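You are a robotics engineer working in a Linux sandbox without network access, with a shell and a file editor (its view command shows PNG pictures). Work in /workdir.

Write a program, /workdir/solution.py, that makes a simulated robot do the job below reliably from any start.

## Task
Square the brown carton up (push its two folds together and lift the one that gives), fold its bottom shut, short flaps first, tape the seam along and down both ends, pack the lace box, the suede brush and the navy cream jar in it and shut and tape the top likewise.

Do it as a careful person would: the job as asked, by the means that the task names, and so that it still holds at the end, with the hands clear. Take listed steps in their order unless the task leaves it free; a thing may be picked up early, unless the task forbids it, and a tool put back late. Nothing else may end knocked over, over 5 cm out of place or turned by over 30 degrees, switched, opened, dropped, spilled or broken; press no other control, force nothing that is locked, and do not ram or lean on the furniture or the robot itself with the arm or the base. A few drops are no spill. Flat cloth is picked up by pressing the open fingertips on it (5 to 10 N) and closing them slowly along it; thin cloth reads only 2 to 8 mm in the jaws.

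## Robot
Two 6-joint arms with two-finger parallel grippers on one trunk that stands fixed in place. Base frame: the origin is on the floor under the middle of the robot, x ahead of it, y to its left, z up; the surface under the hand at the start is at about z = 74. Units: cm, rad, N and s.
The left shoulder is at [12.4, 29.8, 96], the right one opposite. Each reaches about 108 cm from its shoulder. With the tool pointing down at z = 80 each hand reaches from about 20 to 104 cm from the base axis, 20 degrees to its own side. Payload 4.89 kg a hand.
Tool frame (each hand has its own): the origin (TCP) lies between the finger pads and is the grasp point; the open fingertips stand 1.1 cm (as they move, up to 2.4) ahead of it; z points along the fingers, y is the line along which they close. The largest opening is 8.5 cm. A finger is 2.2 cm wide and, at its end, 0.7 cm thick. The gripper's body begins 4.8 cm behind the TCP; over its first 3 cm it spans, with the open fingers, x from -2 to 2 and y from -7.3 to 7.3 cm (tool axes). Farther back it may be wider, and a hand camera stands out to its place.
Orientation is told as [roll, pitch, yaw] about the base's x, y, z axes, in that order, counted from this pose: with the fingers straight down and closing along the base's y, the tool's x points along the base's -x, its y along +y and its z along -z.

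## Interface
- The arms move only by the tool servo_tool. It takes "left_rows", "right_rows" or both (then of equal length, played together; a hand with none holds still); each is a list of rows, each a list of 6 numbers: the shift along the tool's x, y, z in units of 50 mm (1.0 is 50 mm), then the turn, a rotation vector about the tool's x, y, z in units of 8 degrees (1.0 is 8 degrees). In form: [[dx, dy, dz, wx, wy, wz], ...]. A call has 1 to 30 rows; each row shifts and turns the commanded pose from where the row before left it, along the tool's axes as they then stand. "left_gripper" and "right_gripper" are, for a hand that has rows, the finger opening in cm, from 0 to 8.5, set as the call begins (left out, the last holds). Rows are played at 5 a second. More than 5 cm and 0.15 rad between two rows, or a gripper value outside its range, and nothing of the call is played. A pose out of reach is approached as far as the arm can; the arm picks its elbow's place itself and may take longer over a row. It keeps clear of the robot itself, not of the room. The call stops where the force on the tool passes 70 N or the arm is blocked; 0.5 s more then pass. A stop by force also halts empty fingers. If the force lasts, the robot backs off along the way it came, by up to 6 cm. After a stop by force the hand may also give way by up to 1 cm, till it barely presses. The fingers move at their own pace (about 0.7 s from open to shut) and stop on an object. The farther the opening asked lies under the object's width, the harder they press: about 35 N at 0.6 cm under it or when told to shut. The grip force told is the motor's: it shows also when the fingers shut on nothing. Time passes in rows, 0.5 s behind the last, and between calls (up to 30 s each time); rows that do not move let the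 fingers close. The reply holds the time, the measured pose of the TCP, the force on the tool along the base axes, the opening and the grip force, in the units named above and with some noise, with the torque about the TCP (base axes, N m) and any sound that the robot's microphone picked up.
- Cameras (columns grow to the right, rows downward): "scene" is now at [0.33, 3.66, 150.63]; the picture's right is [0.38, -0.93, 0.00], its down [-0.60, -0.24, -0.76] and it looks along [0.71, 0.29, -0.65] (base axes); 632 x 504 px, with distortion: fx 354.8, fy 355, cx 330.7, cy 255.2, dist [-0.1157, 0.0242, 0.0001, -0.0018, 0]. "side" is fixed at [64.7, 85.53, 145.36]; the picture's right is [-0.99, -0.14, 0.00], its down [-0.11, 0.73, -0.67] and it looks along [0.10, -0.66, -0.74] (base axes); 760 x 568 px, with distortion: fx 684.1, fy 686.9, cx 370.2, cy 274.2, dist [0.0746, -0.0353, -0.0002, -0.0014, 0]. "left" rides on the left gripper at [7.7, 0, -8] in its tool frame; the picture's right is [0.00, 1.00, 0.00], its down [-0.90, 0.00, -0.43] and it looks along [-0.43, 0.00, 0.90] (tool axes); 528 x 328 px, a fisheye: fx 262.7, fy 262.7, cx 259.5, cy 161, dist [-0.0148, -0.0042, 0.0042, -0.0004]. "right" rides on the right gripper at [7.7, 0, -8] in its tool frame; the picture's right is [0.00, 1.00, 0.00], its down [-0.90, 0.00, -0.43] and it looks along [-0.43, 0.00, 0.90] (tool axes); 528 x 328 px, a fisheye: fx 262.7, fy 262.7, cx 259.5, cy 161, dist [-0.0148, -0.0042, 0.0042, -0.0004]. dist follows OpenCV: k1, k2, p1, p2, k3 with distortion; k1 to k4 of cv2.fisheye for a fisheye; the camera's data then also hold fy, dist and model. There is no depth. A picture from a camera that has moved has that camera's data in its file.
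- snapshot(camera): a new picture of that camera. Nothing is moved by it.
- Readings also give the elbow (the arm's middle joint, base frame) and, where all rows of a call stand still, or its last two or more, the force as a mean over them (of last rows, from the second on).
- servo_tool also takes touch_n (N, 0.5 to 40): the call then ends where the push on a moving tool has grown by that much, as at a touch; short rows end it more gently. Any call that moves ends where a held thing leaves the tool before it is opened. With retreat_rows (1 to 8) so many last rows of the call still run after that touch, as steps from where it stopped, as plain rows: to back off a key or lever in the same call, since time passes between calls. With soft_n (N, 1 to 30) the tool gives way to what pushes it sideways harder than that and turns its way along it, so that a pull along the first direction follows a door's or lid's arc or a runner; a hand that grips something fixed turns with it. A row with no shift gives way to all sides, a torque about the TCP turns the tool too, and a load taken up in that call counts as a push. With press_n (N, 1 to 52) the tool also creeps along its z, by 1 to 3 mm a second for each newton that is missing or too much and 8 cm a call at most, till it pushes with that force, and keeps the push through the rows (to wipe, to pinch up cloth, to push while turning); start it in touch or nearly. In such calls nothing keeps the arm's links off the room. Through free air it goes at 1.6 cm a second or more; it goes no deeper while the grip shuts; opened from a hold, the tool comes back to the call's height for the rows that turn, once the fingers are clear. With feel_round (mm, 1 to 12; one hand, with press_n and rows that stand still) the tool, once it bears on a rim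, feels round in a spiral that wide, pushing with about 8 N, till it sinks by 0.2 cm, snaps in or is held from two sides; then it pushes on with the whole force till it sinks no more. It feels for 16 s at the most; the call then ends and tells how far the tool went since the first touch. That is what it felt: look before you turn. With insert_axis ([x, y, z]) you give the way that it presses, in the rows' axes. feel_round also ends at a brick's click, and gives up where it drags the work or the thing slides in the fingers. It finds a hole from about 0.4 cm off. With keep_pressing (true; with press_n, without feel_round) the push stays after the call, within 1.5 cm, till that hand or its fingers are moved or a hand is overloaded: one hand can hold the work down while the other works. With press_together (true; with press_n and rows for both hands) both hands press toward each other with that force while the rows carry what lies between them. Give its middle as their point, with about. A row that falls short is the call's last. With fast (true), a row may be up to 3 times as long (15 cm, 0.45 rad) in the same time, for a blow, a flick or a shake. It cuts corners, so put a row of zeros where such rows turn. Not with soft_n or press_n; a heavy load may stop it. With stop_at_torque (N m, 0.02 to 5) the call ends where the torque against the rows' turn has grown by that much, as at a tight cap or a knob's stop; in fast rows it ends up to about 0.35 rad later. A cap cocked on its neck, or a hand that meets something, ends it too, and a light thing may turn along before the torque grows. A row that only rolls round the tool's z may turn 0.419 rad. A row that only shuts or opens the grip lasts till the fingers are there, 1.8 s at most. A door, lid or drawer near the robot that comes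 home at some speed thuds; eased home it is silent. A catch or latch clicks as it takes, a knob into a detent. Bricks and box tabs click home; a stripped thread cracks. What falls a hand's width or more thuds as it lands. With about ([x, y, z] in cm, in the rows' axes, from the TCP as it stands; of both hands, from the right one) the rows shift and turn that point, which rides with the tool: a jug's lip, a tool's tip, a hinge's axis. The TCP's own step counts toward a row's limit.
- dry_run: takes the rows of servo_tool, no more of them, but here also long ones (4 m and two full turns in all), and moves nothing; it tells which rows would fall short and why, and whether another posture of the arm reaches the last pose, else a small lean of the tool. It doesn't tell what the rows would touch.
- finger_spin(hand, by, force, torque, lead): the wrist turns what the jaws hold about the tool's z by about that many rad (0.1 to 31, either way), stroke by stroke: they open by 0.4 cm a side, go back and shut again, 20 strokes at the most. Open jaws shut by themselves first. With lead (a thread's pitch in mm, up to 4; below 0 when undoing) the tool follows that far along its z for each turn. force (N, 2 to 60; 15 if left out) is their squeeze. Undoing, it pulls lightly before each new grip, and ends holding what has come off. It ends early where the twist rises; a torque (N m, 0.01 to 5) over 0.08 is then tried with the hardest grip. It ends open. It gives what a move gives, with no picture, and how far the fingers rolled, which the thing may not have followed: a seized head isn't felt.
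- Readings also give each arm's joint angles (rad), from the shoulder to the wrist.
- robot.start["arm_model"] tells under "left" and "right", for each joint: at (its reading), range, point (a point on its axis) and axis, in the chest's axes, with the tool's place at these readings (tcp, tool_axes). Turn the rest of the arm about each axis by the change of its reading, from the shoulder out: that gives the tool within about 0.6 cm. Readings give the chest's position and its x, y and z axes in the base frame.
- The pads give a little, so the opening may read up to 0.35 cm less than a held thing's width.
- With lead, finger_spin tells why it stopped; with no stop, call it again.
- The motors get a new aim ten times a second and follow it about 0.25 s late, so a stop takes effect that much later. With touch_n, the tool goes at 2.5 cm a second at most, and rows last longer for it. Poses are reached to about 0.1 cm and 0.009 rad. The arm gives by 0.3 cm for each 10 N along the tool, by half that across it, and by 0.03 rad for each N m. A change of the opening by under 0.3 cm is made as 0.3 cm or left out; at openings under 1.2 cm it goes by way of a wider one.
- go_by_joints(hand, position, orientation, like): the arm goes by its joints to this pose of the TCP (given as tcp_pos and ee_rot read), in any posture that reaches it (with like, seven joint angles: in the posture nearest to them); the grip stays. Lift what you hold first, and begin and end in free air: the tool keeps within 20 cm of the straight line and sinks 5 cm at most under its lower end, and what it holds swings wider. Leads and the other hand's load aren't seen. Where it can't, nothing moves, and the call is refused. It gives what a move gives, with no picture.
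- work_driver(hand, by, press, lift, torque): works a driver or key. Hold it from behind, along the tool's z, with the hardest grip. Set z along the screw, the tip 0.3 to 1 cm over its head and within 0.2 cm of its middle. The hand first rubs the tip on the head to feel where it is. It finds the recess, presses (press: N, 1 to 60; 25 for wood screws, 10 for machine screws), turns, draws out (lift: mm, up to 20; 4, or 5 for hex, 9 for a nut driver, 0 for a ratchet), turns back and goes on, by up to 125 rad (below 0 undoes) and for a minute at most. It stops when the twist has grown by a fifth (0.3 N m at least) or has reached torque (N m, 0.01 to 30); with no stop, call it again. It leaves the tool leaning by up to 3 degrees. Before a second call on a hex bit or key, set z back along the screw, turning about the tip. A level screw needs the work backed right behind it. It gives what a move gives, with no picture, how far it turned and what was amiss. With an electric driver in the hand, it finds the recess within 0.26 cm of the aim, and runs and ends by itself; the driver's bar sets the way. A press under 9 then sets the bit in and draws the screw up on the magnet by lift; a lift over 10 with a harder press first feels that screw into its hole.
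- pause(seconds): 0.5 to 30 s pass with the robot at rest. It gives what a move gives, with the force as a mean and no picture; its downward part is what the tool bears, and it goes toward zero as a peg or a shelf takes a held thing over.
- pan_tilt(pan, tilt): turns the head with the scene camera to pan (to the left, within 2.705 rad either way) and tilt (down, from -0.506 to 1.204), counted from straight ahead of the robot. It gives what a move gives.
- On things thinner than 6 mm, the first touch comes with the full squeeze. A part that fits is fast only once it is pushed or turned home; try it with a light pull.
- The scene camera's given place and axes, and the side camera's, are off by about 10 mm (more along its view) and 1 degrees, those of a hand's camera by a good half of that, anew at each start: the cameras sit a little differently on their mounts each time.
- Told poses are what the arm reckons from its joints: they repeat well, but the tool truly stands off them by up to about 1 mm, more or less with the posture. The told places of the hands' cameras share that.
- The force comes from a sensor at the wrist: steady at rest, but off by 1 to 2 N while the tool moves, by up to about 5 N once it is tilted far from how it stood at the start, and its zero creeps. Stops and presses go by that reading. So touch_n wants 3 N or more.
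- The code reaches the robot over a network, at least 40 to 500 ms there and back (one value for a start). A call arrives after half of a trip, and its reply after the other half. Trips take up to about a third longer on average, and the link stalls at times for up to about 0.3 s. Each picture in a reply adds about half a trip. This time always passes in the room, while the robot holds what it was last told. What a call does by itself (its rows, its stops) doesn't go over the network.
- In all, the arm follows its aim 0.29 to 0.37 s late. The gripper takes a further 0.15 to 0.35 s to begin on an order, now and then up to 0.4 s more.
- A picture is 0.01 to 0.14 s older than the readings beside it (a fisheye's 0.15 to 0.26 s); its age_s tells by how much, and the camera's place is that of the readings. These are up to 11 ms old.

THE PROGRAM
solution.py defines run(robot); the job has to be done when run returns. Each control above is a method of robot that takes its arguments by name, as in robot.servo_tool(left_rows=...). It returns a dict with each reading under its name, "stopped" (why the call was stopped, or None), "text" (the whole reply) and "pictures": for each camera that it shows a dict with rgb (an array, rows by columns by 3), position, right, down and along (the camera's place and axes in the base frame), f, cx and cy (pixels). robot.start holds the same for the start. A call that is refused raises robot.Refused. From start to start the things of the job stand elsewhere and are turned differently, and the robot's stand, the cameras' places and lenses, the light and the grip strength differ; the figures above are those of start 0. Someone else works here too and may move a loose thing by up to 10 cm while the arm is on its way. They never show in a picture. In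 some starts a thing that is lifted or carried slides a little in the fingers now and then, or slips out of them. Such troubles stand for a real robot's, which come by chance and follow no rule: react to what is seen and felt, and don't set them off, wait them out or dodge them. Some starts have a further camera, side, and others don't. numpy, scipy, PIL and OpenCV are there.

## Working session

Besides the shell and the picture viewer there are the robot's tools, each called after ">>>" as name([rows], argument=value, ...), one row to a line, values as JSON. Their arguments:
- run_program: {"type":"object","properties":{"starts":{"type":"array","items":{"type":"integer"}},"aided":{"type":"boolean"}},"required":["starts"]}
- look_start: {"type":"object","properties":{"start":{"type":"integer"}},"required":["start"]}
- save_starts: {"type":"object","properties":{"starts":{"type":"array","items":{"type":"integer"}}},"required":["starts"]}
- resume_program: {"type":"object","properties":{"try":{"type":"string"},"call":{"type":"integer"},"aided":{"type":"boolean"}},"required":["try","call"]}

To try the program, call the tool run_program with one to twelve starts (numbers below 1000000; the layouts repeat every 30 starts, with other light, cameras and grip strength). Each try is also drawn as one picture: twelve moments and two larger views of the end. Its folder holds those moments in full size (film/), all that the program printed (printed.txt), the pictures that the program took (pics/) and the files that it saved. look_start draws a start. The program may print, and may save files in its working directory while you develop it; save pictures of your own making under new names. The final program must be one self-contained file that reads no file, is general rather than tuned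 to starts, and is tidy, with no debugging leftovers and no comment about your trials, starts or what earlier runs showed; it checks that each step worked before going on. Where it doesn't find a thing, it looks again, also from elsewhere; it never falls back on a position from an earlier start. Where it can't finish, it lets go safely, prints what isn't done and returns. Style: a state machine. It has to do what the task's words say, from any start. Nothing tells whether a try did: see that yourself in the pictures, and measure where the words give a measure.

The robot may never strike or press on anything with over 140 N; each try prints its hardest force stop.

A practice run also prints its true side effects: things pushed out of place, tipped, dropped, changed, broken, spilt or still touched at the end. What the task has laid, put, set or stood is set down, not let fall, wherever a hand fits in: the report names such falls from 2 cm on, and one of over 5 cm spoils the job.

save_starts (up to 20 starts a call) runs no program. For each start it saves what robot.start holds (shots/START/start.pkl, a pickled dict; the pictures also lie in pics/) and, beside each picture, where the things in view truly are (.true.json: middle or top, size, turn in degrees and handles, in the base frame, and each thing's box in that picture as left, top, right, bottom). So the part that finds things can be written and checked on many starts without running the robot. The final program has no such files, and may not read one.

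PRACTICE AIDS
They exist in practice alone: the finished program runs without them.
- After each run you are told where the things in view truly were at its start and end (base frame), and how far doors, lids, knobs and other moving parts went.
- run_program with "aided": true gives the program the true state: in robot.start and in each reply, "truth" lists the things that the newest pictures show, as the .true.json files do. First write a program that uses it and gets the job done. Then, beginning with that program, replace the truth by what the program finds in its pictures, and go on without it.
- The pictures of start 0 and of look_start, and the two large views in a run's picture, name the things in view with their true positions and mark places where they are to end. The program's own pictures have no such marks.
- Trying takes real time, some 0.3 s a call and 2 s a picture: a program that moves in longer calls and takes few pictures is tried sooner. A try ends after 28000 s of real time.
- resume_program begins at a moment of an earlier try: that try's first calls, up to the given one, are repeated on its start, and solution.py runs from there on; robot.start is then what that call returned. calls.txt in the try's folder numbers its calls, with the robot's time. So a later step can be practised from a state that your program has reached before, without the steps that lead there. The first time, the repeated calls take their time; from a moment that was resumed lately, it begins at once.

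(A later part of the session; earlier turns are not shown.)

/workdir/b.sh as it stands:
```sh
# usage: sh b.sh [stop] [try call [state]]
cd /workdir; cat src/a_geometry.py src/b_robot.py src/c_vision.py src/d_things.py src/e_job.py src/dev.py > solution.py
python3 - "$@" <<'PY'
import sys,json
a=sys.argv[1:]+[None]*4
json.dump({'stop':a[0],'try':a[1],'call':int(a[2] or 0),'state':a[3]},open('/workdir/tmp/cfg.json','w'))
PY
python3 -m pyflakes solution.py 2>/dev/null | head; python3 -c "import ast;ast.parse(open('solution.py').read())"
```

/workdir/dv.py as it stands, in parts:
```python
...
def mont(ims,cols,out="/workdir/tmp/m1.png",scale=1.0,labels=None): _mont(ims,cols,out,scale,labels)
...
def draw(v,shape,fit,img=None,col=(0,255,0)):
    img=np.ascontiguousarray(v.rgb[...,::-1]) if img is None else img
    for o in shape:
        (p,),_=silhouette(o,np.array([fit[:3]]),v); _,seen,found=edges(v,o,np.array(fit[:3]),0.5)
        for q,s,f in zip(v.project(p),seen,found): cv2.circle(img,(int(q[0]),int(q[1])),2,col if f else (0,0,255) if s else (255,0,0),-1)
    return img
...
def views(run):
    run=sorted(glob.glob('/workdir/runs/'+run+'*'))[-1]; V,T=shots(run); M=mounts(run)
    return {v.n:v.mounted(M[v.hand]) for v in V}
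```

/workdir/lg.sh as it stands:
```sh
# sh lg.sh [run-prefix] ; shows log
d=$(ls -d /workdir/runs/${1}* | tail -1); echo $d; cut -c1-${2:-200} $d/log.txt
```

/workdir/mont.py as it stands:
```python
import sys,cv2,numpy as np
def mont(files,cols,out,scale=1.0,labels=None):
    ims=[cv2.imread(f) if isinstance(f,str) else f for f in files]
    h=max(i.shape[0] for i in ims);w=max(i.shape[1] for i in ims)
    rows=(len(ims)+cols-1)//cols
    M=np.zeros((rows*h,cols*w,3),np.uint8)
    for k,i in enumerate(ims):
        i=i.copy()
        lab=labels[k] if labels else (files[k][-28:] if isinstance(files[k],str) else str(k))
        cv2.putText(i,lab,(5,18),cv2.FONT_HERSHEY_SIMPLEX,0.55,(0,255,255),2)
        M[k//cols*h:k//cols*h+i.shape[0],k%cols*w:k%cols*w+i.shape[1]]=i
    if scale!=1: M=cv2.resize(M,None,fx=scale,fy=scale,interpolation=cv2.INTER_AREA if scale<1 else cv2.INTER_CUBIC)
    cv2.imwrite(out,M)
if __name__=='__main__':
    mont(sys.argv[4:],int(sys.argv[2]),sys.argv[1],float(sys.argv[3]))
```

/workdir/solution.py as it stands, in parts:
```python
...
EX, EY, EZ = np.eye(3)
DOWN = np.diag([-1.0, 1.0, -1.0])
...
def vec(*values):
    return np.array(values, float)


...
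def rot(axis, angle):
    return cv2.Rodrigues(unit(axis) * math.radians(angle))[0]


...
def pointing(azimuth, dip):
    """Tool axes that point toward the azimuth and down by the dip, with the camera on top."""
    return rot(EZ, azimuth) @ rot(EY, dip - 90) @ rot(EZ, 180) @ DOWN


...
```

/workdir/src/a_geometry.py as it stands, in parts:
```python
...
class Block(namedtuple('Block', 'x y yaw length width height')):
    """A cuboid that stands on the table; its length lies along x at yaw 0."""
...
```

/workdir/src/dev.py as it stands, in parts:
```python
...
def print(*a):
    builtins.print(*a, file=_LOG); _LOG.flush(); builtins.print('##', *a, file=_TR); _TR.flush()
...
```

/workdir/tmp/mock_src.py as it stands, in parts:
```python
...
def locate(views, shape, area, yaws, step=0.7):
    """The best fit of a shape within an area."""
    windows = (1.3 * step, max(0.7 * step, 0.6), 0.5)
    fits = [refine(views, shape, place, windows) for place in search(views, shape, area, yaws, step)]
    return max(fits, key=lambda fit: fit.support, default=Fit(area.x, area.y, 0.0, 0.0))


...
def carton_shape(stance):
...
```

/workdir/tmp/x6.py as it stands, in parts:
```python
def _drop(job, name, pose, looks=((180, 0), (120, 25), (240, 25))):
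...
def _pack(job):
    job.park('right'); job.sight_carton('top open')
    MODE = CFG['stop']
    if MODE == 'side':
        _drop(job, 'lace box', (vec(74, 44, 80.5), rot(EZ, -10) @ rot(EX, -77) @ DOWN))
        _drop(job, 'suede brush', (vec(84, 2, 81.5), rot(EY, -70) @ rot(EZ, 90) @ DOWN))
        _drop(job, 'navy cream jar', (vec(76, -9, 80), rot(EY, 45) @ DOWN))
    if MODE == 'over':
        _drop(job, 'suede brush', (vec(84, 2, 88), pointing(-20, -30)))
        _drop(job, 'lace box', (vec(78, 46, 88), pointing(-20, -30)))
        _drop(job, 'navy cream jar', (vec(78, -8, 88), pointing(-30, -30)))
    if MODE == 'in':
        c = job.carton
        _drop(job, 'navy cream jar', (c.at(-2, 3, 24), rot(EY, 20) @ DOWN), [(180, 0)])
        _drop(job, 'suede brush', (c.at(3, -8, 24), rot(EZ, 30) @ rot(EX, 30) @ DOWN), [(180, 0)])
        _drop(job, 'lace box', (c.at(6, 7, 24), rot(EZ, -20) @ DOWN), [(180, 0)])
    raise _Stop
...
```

```bash
cd /workdir && sed -i "s/(vec(76, -9, 80), rot(EY, 45) @ DOWN)/(vec(76, -9, 80), rot(EY, -75) @ DOWN)/; s/(vec(84, 2, 88), pointing(-20, -30))/(vec(84, 2, 88), pointing(0, -30))/; s/pointing(-30, -30)/pointing(-10, -30)/" tmp/x6.py && sh b.sh side 040_start7 240 && cat tmp/x6.py >> solution.py
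```

```text
(no output)
```

>>> resume_program(try="040_start7", call=240, aided=true)

```text
start 7: the program ran to its end; ended at 787 s after 57 calls; force stops 0; side effects: kit laces on the floor; kit laces was dropped, not set down; picture: runs/042_start7/film.png
truly, at the start (base frame, cm): brown carton middle [84.6, 35.2, 74.2], turned -93.0 degrees; lace box middle [104.8, 4.1, 75.3], turned -177.0 degrees; brown carton inside top [80.2, 35.4, 82.8], turned -93.0 degrees; suede brush middle [88.3, 0.3, 76.0], turned 3.0 degrees; navy cream jar middle [77.2, 3.2, 76.1], turned -24.0 degrees; brown carton left bottom flap middle [75.8, 39.2, 74.9], turned to 0.0 degrees (shut 90.0, open 0.0); brown carton front bottom flap middle [75.3, 35.7, 74.2], turned to 0.0 degrees (shut 90.0, open 0.0); brown carton left wall middle [84.8, 38.7, 74.9], turned to 2.0 degrees (shut 90.0, open 0.0); brown carton right bottom flap middle [74.5, 15.2, 74.5], turned to -0.0 degrees (shut 90.0, open 0.0); brown carton back bottom flap middle [74.3, 18.8, 75.2], turned to 0.0 degrees (shut 90.0, open 0.0); brown carton back wall middle [83.6, 18.2, 75.2], turned to 178.0 degrees (shut 90.0, open 0.0); brown carton left top flap middle [93.8, 38.2, 74.9], turned to 0.0 degrees (shut 90.0, open 0.0)
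truly, at the end (base frame, cm): brown carton middle [88.2, 22.0, 79.2], turned -89.0 degrees; lace box middle [59.2, 67.5, 1.3], turned -34.0 degrees; suede brush middle [95.2, 2.5, 76.0], turned 101.0 degrees; navy cream jar middle [75.5, -8.9, 76.6], turned 90.0 degrees; brown carton right top flap middle [79.8, 10.0, 88.3], turned to -0.0 degrees (shut 90.0, open 0.0); brown carton right wall middle [79.7, 10.0, 79.3], turned to 92.0 degrees (shut 90.0, open 0.0); polishing cloth middle [91.1, -20.9, 76.1], its own corners [[85.2, -13.9, 74.2], [83.0, -23.6, 74.2], [98.2, -21.1, 74.2], [96.5, -9.6, 74.3]], 30% lying open; brown carton right bottom flap middle [79.8, 14.3, 74.6], turned to 89.9 degrees (shut 90.0, open 0.0); brown carton back top flap middle [70.9, 22.3, 88.7], turned to 0.9 degrees (shut 90.0, open 0.0); brown carton front top flap middle [88.2, 22.0, 88.6], turned to 0.7 degrees (shut 90.0, open 0.0); brown carton back wall middle [70.8, 22.3, 79.3], turned to 88.0 degrees (shut 90.0, open 0.0); brown carton back bottom flap middle [75.1, 22.4, 74.2], turned to 89.8 degrees (shut 90.0, open 0.0); brown carton front bottom flap middle [83.9, 22.0, 74.2], turned to 90.2 degrees (shut 90.0, open 0.0); brown cream jar middle [77.4, -48.6, 76.9], turned 0.0 degrees; brown carton left bottom flap middle [79.2, 30.1, 74.6], turned to 89.9 degrees (shut 90.0, open 0.0); brown carton left top flap middle [79.3, 34.4, 88.3], turned to 0.0 degrees (shut 90.0, open 0.0)
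truly, parts that move: brown carton left bottom flap turns from 90 (shut) to 0 (open) degrees: 0 at the start, 0 to 89.9 on the way, 89.9 at the end; brown carton front bottom flap turns from 90 (shut) to 0 (open) degrees: 0 at the start, 0 to 90.2 on the way, 90.2 at the end; brown carton left wall turns from 90 (shut) to 0 (open) degrees: 2 at the start, 2 to 92 on the way, 92 at the end; brown carton right bottom flap turns from 90 (shut) to 0 (open) degrees: -0 at the start, -0 to 89.9 on the way, 89.9 at the end; brown carton back bottom flap turns from 90 (shut) to 0 (open) degrees: 0 at the start, 0 to 89.8 on the way, 89.8 at the end; brown carton back wall turns from 90 (shut) to 0 (open) degrees: 178 at the start, 88 to 178 on the way, 88 at the end; brown carton left top flap turns from 90 (shut) to 0 (open) degrees: 0 at the start, 0 to 0 on the way, 0 at the end; brown carton right wall turns from 90 (shut) to 0 (open) degrees: 92 at the start, 92 to 92 on the way, 92 at the end
```

```bash
cd /workdir && sh lg.sh 042 200 | head -20; sh b.sh over 040_start7 240 && cat tmp/x6.py >> solution.py
```

```text
/workdir/runs/042_start7
[240 t635 cpu0] pack top open (79.3,22.3,0.0) 
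lace box {'name': 'lace box', 'centre': [59.2, 67.5, 1.3], 'size': [8.5, 4.2, 2.6], 'yaw': -34.0, 'tilt': 180, 'foot_top_z': [0.0, 2.6]}
the left camera has no view of [59. 68.  1.]
the left camera has no view of [59. 68.  1.]
the left camera has no view of [59. 68.  1.]
suede brush {'name': 'suede brush', 'centre': [95.2, 2.5, 76.0], 'size': [10.0, 3.6, 4.0], 'yaw': 101.0, 'tilt': 180, 'foot_top_z': [74.0, 78.0]}
navy cream jar {'name': 'navy cream jar', 'centre': [75.5, -8.9, 76.6], 'size': [4.8, 4.8, 4.2], 'yaw': 90.0, 'tilt': 90, 'foot_top_z': [73.2, 79.9]}
[297 t786] end bbf90 btf1 bw88 fbf90 ftf1 lbf90 ltf0 lw92 rbf90 rtf-0 rw92
```

```bash
cd /workdir && python3 - <<'EOF'
s=open('tmp/x6.py').read()
a=s.index("    if MODE == 'over':"); b=s.index("    if MODE == 'in':")
s=s[:a]+'''    if MODE == 'over':
        _drop(job, 'suede brush', (vec(84, 2, 79.5), rot(EY, -60) @ rot(EZ, 90) @ DOWN))
        _drop(job, 'navy cream jar', (vec(78, -8, 86), pointing(-10, -30)))
        _drop(job, 'lace box', (vec(90, 44, 84), rot(EZ, 20) @ rot(EY, -65) @ rot(EZ, -90) @ DOWN))
'''+s[b:]
open('tmp/x6.py','w').write(s)
EOF
sh b.sh over 040_start7 240 && cat tmp/x6.py >> solution.py
```

```text
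(no output)
```

>>> resume_program(try="040_start7", call=240, aided=true)

```text
start 7: the program ran to its end; ended at 800 s after 70 calls; force stops 0; side effects: none; picture: runs/043_start7/film.png
truly, at the start (base frame, cm): brown carton middle [84.6, 35.2, 74.2], turned -93.0 degrees; lace box middle [104.8, 4.1, 75.3], turned -177.0 degrees; brown carton inside top [80.2, 35.4, 82.8], turned -93.0 degrees; suede brush middle [88.3, 0.3, 76.0], turned 3.0 degrees; navy cream jar middle [77.2, 3.2, 76.1], turned -24.0 degrees; brown carton left bottom flap middle [75.8, 39.2, 74.9], turned to 0.0 degrees (shut 90.0, open 0.0); brown carton front bottom flap middle [75.3, 35.7, 74.2], turned to 0.0 degrees (shut 90.0, open 0.0); brown carton left wall middle [84.8, 38.7, 74.9], turned to 2.0 degrees (shut 90.0, open 0.0); brown carton right bottom flap middle [74.5, 15.2, 74.5], turned to -0.0 degrees (shut 90.0, open 0.0); brown carton back bottom flap middle [74.3, 18.8, 75.2], turned to 0.0 degrees (shut 90.0, open 0.0); brown carton back wall middle [83.6, 18.2, 75.2], turned to 178.0 degrees (shut 90.0, open 0.0); brown carton left top flap middle [93.8, 38.2, 74.9], turned to 0.0 degrees (shut 90.0, open 0.0)
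truly, at the end (base frame, cm): brown carton middle [87.6, 21.2, 79.2], turned -89.0 degrees; lace box middle [93.8, 37.6, 75.3], turned -89.0 degrees; brown carton inside top [78.9, 21.0, 74.8], turned -89.0 degrees; suede brush middle [85.5, 0.7, 76.0], turned 89.0 degrees; navy cream jar middle [98.4, 26.0, 76.1], turned 52.0 degrees; brown carton left top flap middle [78.7, 33.5, 88.3], turned to -0.1 degrees (shut 90.0, open 0.0); brown carton back top flap middle [69.8, 21.4, 88.6], turned to -6.7 degrees (shut 90.0, open 0.0)
truly, parts that move: brown carton left bottom flap turns from 90 (shut) to 0 (open) degrees: 0 at the start, 0 to 89.9 on the way, 89.9 at the end; brown carton front bottom flap turns from 90 (shut) to 0 (open) degrees: 0 at the start, 0 to 90.2 on the way, 90.2 at the end; brown carton left wall turns from 90 (shut) to 0 (open) degrees: 2 at the start, 2 to 92 on the way, 91.9 at the end; brown carton right bottom flap turns from 90 (shut) to 0 (open) degrees: -0 at the start, -0 to 89.9 on the way, 89.9 at the end; brown carton back bottom flap turns from 90 (shut) to 0 (open) degrees: 0 at the start, 0 to 89.8 on the way, 89.8 at the end; brown carton back wall turns from 90 (shut) to 0 (open) degrees: 178 at the start, 88 to 178 on the way, 88.1 at the end; brown carton left top flap turns from 90 (shut) to 0 (open) degrees: 0 at the start, -0.1 to 0 on the way, -0.1 at the end; brown carton right wall turns from 90 (shut) to 0 (open) degrees: 92 at the start, 91.9 to 92 on the way, 91.9 at the end
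```

```bash
cd /workdir && sh lg.sh 043 200 | head -12; sh b.sh in 040_start7 240 && cat tmp/x6.py >> solution.py
```

```text
/workdir/runs/043_start7
[240 t635 cpu0] pack top open (79.3,22.3,0.0) 
suede brush {'name': 'suede brush', 'centre': [85.7, 2.0, 76.0], 'size': [10.0, 3.6, 4.0], 'yaw': 92.0, 'tilt': 0, 'foot_top_z': [74.0, 78.0]}
pack: a move ended early: stopped in row 7 (left hand): the arm was blocked (forearm on something outside); the commanded pose is now the measured one
[279 t752 cpu5] pack top open (79.6,22.3,0.4) bbf90 btf-7 bw88 fbf90 ftf1 lbf90 ltf-0 lw92 rbf90 rtf17 rw92
pack: the carton is not seen top open
[285 t763 cpu7] pack top open (79.6,22.3,0.4) bbf90 btf-7 bw88 fbf90 ftf1 lbf90 ltf-0 lw92 rbf90 rtf17 rw92
pack: the carton is not seen top open
[291 t770 cpu8] pack top open (79.6,22.3,0.4) bbf90 btf-7 bw88 fbf90 ftf1 lbf90 ltf-0 lw92 rbf90 rtf17 rw92
pack: the carton is not seen top open
[297 t778 cpu9] pack top open (79.6,22.3,0.4) bbf90 btf-7 bw88 fbf90 ftf1 lbf90 ltf-0 lw92 rbf90 rtf17 rw92
pack: the carton is not seen top open
```

>>> resume_program(try="040_start7", call=240, aided=true)

```text
start 7: the program ran to its end; ended at 864 s after 111 calls; force stops 0; side effects: kit cream was dropped, not set down; navy cream jar was let fall 18 cm into its place; picture: runs/044_start7/film.png
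truly, at the start (base frame, cm): brown carton middle [84.6, 35.2, 74.2], turned -93.0 degrees; lace box middle [104.8, 4.1, 75.3], turned -177.0 degrees; brown carton inside top [80.2, 35.4, 82.8], turned -93.0 degrees; suede brush middle [88.3, 0.3, 76.0], turned 3.0 degrees; navy cream jar middle [77.2, 3.2, 76.1], turned -24.0 degrees; brown carton left bottom flap middle [75.8, 39.2, 74.9], turned to 0.0 degrees (shut 90.0, open 0.0); brown carton front bottom flap middle [75.3, 35.7, 74.2], turned to 0.0 degrees (shut 90.0, open 0.0); brown carton left wall middle [84.8, 38.7, 74.9], turned to 2.0 degrees (shut 90.0, open 0.0); brown carton right bottom flap middle [74.5, 15.2, 74.5], turned to -0.0 degrees (shut 90.0, open 0.0); brown carton back bottom flap middle [74.3, 18.8, 75.2], turned to 0.0 degrees (shut 90.0, open 0.0); brown carton back wall middle [83.6, 18.2, 75.2], turned to 178.0 degrees (shut 90.0, open 0.0); brown carton left top flap middle [93.8, 38.2, 74.9], turned to 0.0 degrees (shut 90.0, open 0.0)
truly, at the end (base frame, cm): brown carton middle [88.1, 22.1, 79.4], turned -89.0 degrees; lace box middle [93.8, 37.6, 75.3], turned -89.0 degrees; suede brush middle [75.8, -6.0, 76.1], turned 31.0 degrees; navy cream jar middle [76.3, 24.4, 76.8], turned 89.0 degrees; brown carton left top flap middle [79.2, 34.4, 88.3], turned to 0.0 degrees (shut 90.0, open 0.0); brown carton back top flap middle [70.7, 22.4, 88.6], turned to 0.9 degrees (shut 90.0, open 0.0)
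truly, parts that move: brown carton left bottom flap turns from 90 (shut) to 0 (open) degrees: 0 at the start, 0 to 89.9 on the way, 89.8 at the end; brown carton front bottom flap turns from 90 (shut) to 0 (open) degrees: 0 at the start, 0 to 90.2 on the way, 89.5 at the end; brown carton left wall turns from 90 (shut) to 0 (open) degrees: 2 at the start, 2 to 92 on the way, 92 at the end; brown carton right bottom flap turns from 90 (shut) to 0 (open) degrees: -0 at the start, -0 to 89.9 on the way, 89.8 at the end; brown carton back bottom flap turns from 90 (shut) to 0 (open) degrees: 0 at the start, 0 to 90.1 on the way, 90.1 at the end; brown carton back wall turns from 90 (shut) to 0 (open) degrees: 178 at the start, 88 to 178 on the way, 88 at the end; brown carton left top flap turns from 90 (shut) to 0 (open) degrees: 0 at the start, 0 to 0 on the way, 0 at the end; brown carton right wall turns from 90 (shut) to 0 (open) degrees: 92 at the start, 92 to 92 on the way, 92 at the end
```

```bash
cd /workdir && sh lg.sh 044 200 | head -12; python3 - <<'EOF'
from dv import *
ims=[];lab=[]
for r in ('042','043','044'):
    V=views(r)
    for n,v in V.items():
        if v.who.startswith('look') and any(l.startswith(str(n-1)+' ') and '_drop' in l and 'close_look' not in l for l in open(glob.glob('/workdir/runs/'+r+'*')[0]+'/trace.txt')):
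            print(r,n,end='; ')
EOF
```

```text
/workdir/runs/044_start7
[240 t635 cpu0] pack top open (79.3,22.3,0.0) 
navy cream jar {'name': 'navy cream jar', 'centre': [76.3, 24.4, 76.8], 'size': [4.8, 4.8, 4.2], 'yaw': 89.0, 'tilt': 89, 'foot_top_z': [73.5, 80.1]}
pack: the left hand cannot reach [ 83.  14. 101.]
[270 t716 cpu4] pack top open (79.6,22.3,0.4) bbf90 btf1 bw88 fbf90 ftf1 lbf90 ltf0 lw92 rbf90 rtf-0 rw92
pack: the navy cream jar is not found
[286 t745 cpu7] pack top open (79.4,22.3,0.5) -0 bbf90 btf1 bw88 fbf90 ftf1 lbf90 ltf0 lw92 rbf90 rtf-0 rw92
pack: the navy cream jar is not found
[302 t774 cpu10] pack top open (79.4,22.3,0.4) -0 bbf90 btf1 bw88 fbf90 ftf1 lbf90 ltf0 lw92 rbf90 rtf-0 rw92
pack: the navy cream jar is not found
[318 t804 cpu13] pack top open (79.4,22.3,0.5) -0 bbf90 btf1 bw88 fbf90 ftf1 lbf90 ltf0 lw92 rbf90 rtf-0 rw92
pack: the navy cream jar is not found
042 257; 042 270; 042 272; 042 274; 042 276; 042 291; 042 293; 042 295; 042 297; 043 257; 043 259; 043 262; 043 264; 044 256; 044 258; 
```

```bash
cd /workdir && python3 - <<'EOF'
from dv import *
ims=[]
V=views('042'); ims+=[np.ascontiguousarray(V[n].rgb[...,::-1]) for n in (272,274,293,295)]
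V=views('044'); ims+=[np.ascontiguousarray(V[n].rgb[...,::-1]) for n in (258,)]
V=views('043'); n=[k for k in V if k>279][0]; v=V[n]
fit=locate([v],carton_shape('top open'),Block(79.6,22.3,0,26,26,0),np.arange(-36,37,6),1.4); print(fit)
ims+=[draw(v,carton_shape('top open'),fit)]
mont(ims,2,scale=1.3)
EOF
```

```text
Fit(x=np.float64(77.92290437796952), y=np.float64(21.332118709993782), yaw=np.float64(0.7128573129838034), support=np.float64(0.509090909090909))
```

View /workdir/tmp/m1.png

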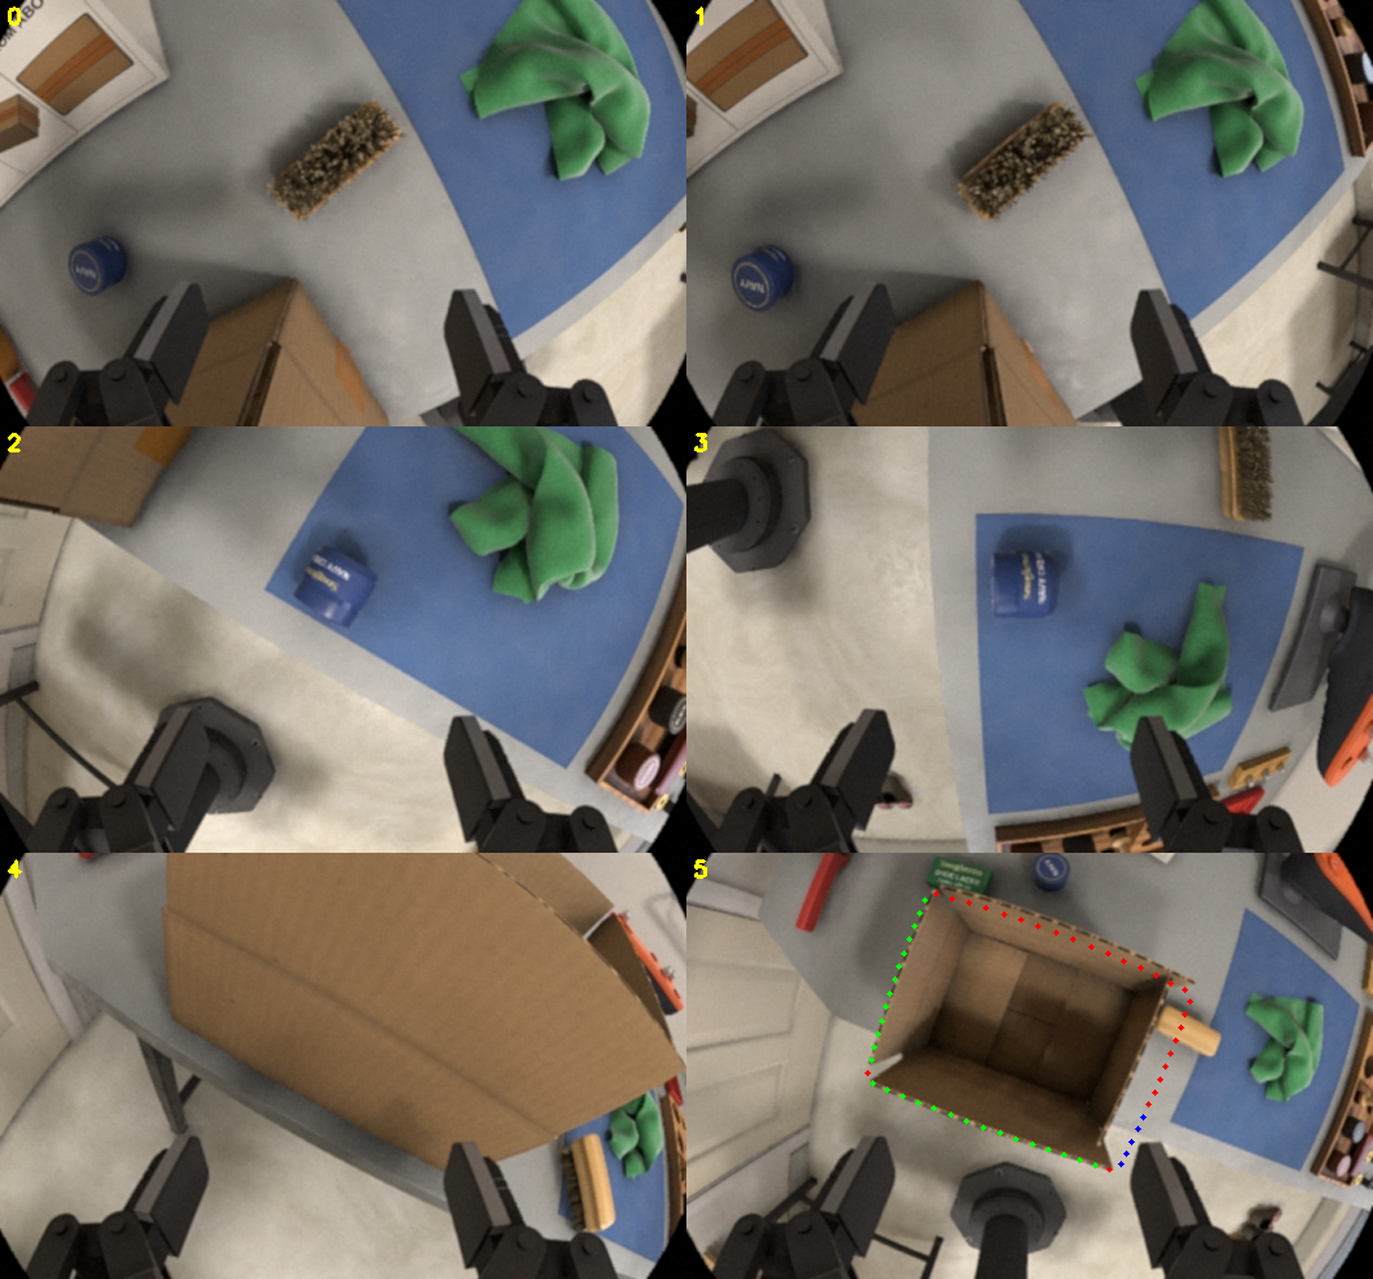

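```bash
cd /workdir; ls; wc -l src/*; cat b.sh
```

```text
b.sh
cam.py
dv.py
ed.py
kin.py
last.py
lg.sh
lib0.py
log.txt
mock.py
mont.py
off.py
old
pics
runs
shots
solution.py
src
start0
tmp
tr.sh
truth.py
v.py
  161 src/a_geometry.py
  187 src/b_robot.py
  233 src/c_vision.py
  116 src/d_things.py
   83 src/dev.py
  697 src/e_job.py
 1477 total
# usage: sh b.sh [stop] [try call [state]]
cd /workdir; cat src/a_geometry.py src/b_robot.py src/c_vision.py src/d_things.py src/e_job.py src/dev.py > solution.py
python3 - "$@" <<'PY'
import sys,json
a=sys.argv[1:]+[None]*4
json.dump({'stop':a[0],'try':a[1],'call':int(a[2] or 0),'state':a[3]},open('/workdir/tmp/cfg.json','w'))
PY
python3 -m pyflakes solution.py 2>/dev/null | head; python3 -c "import ast;ast.parse(open('solution.py').read())"
```

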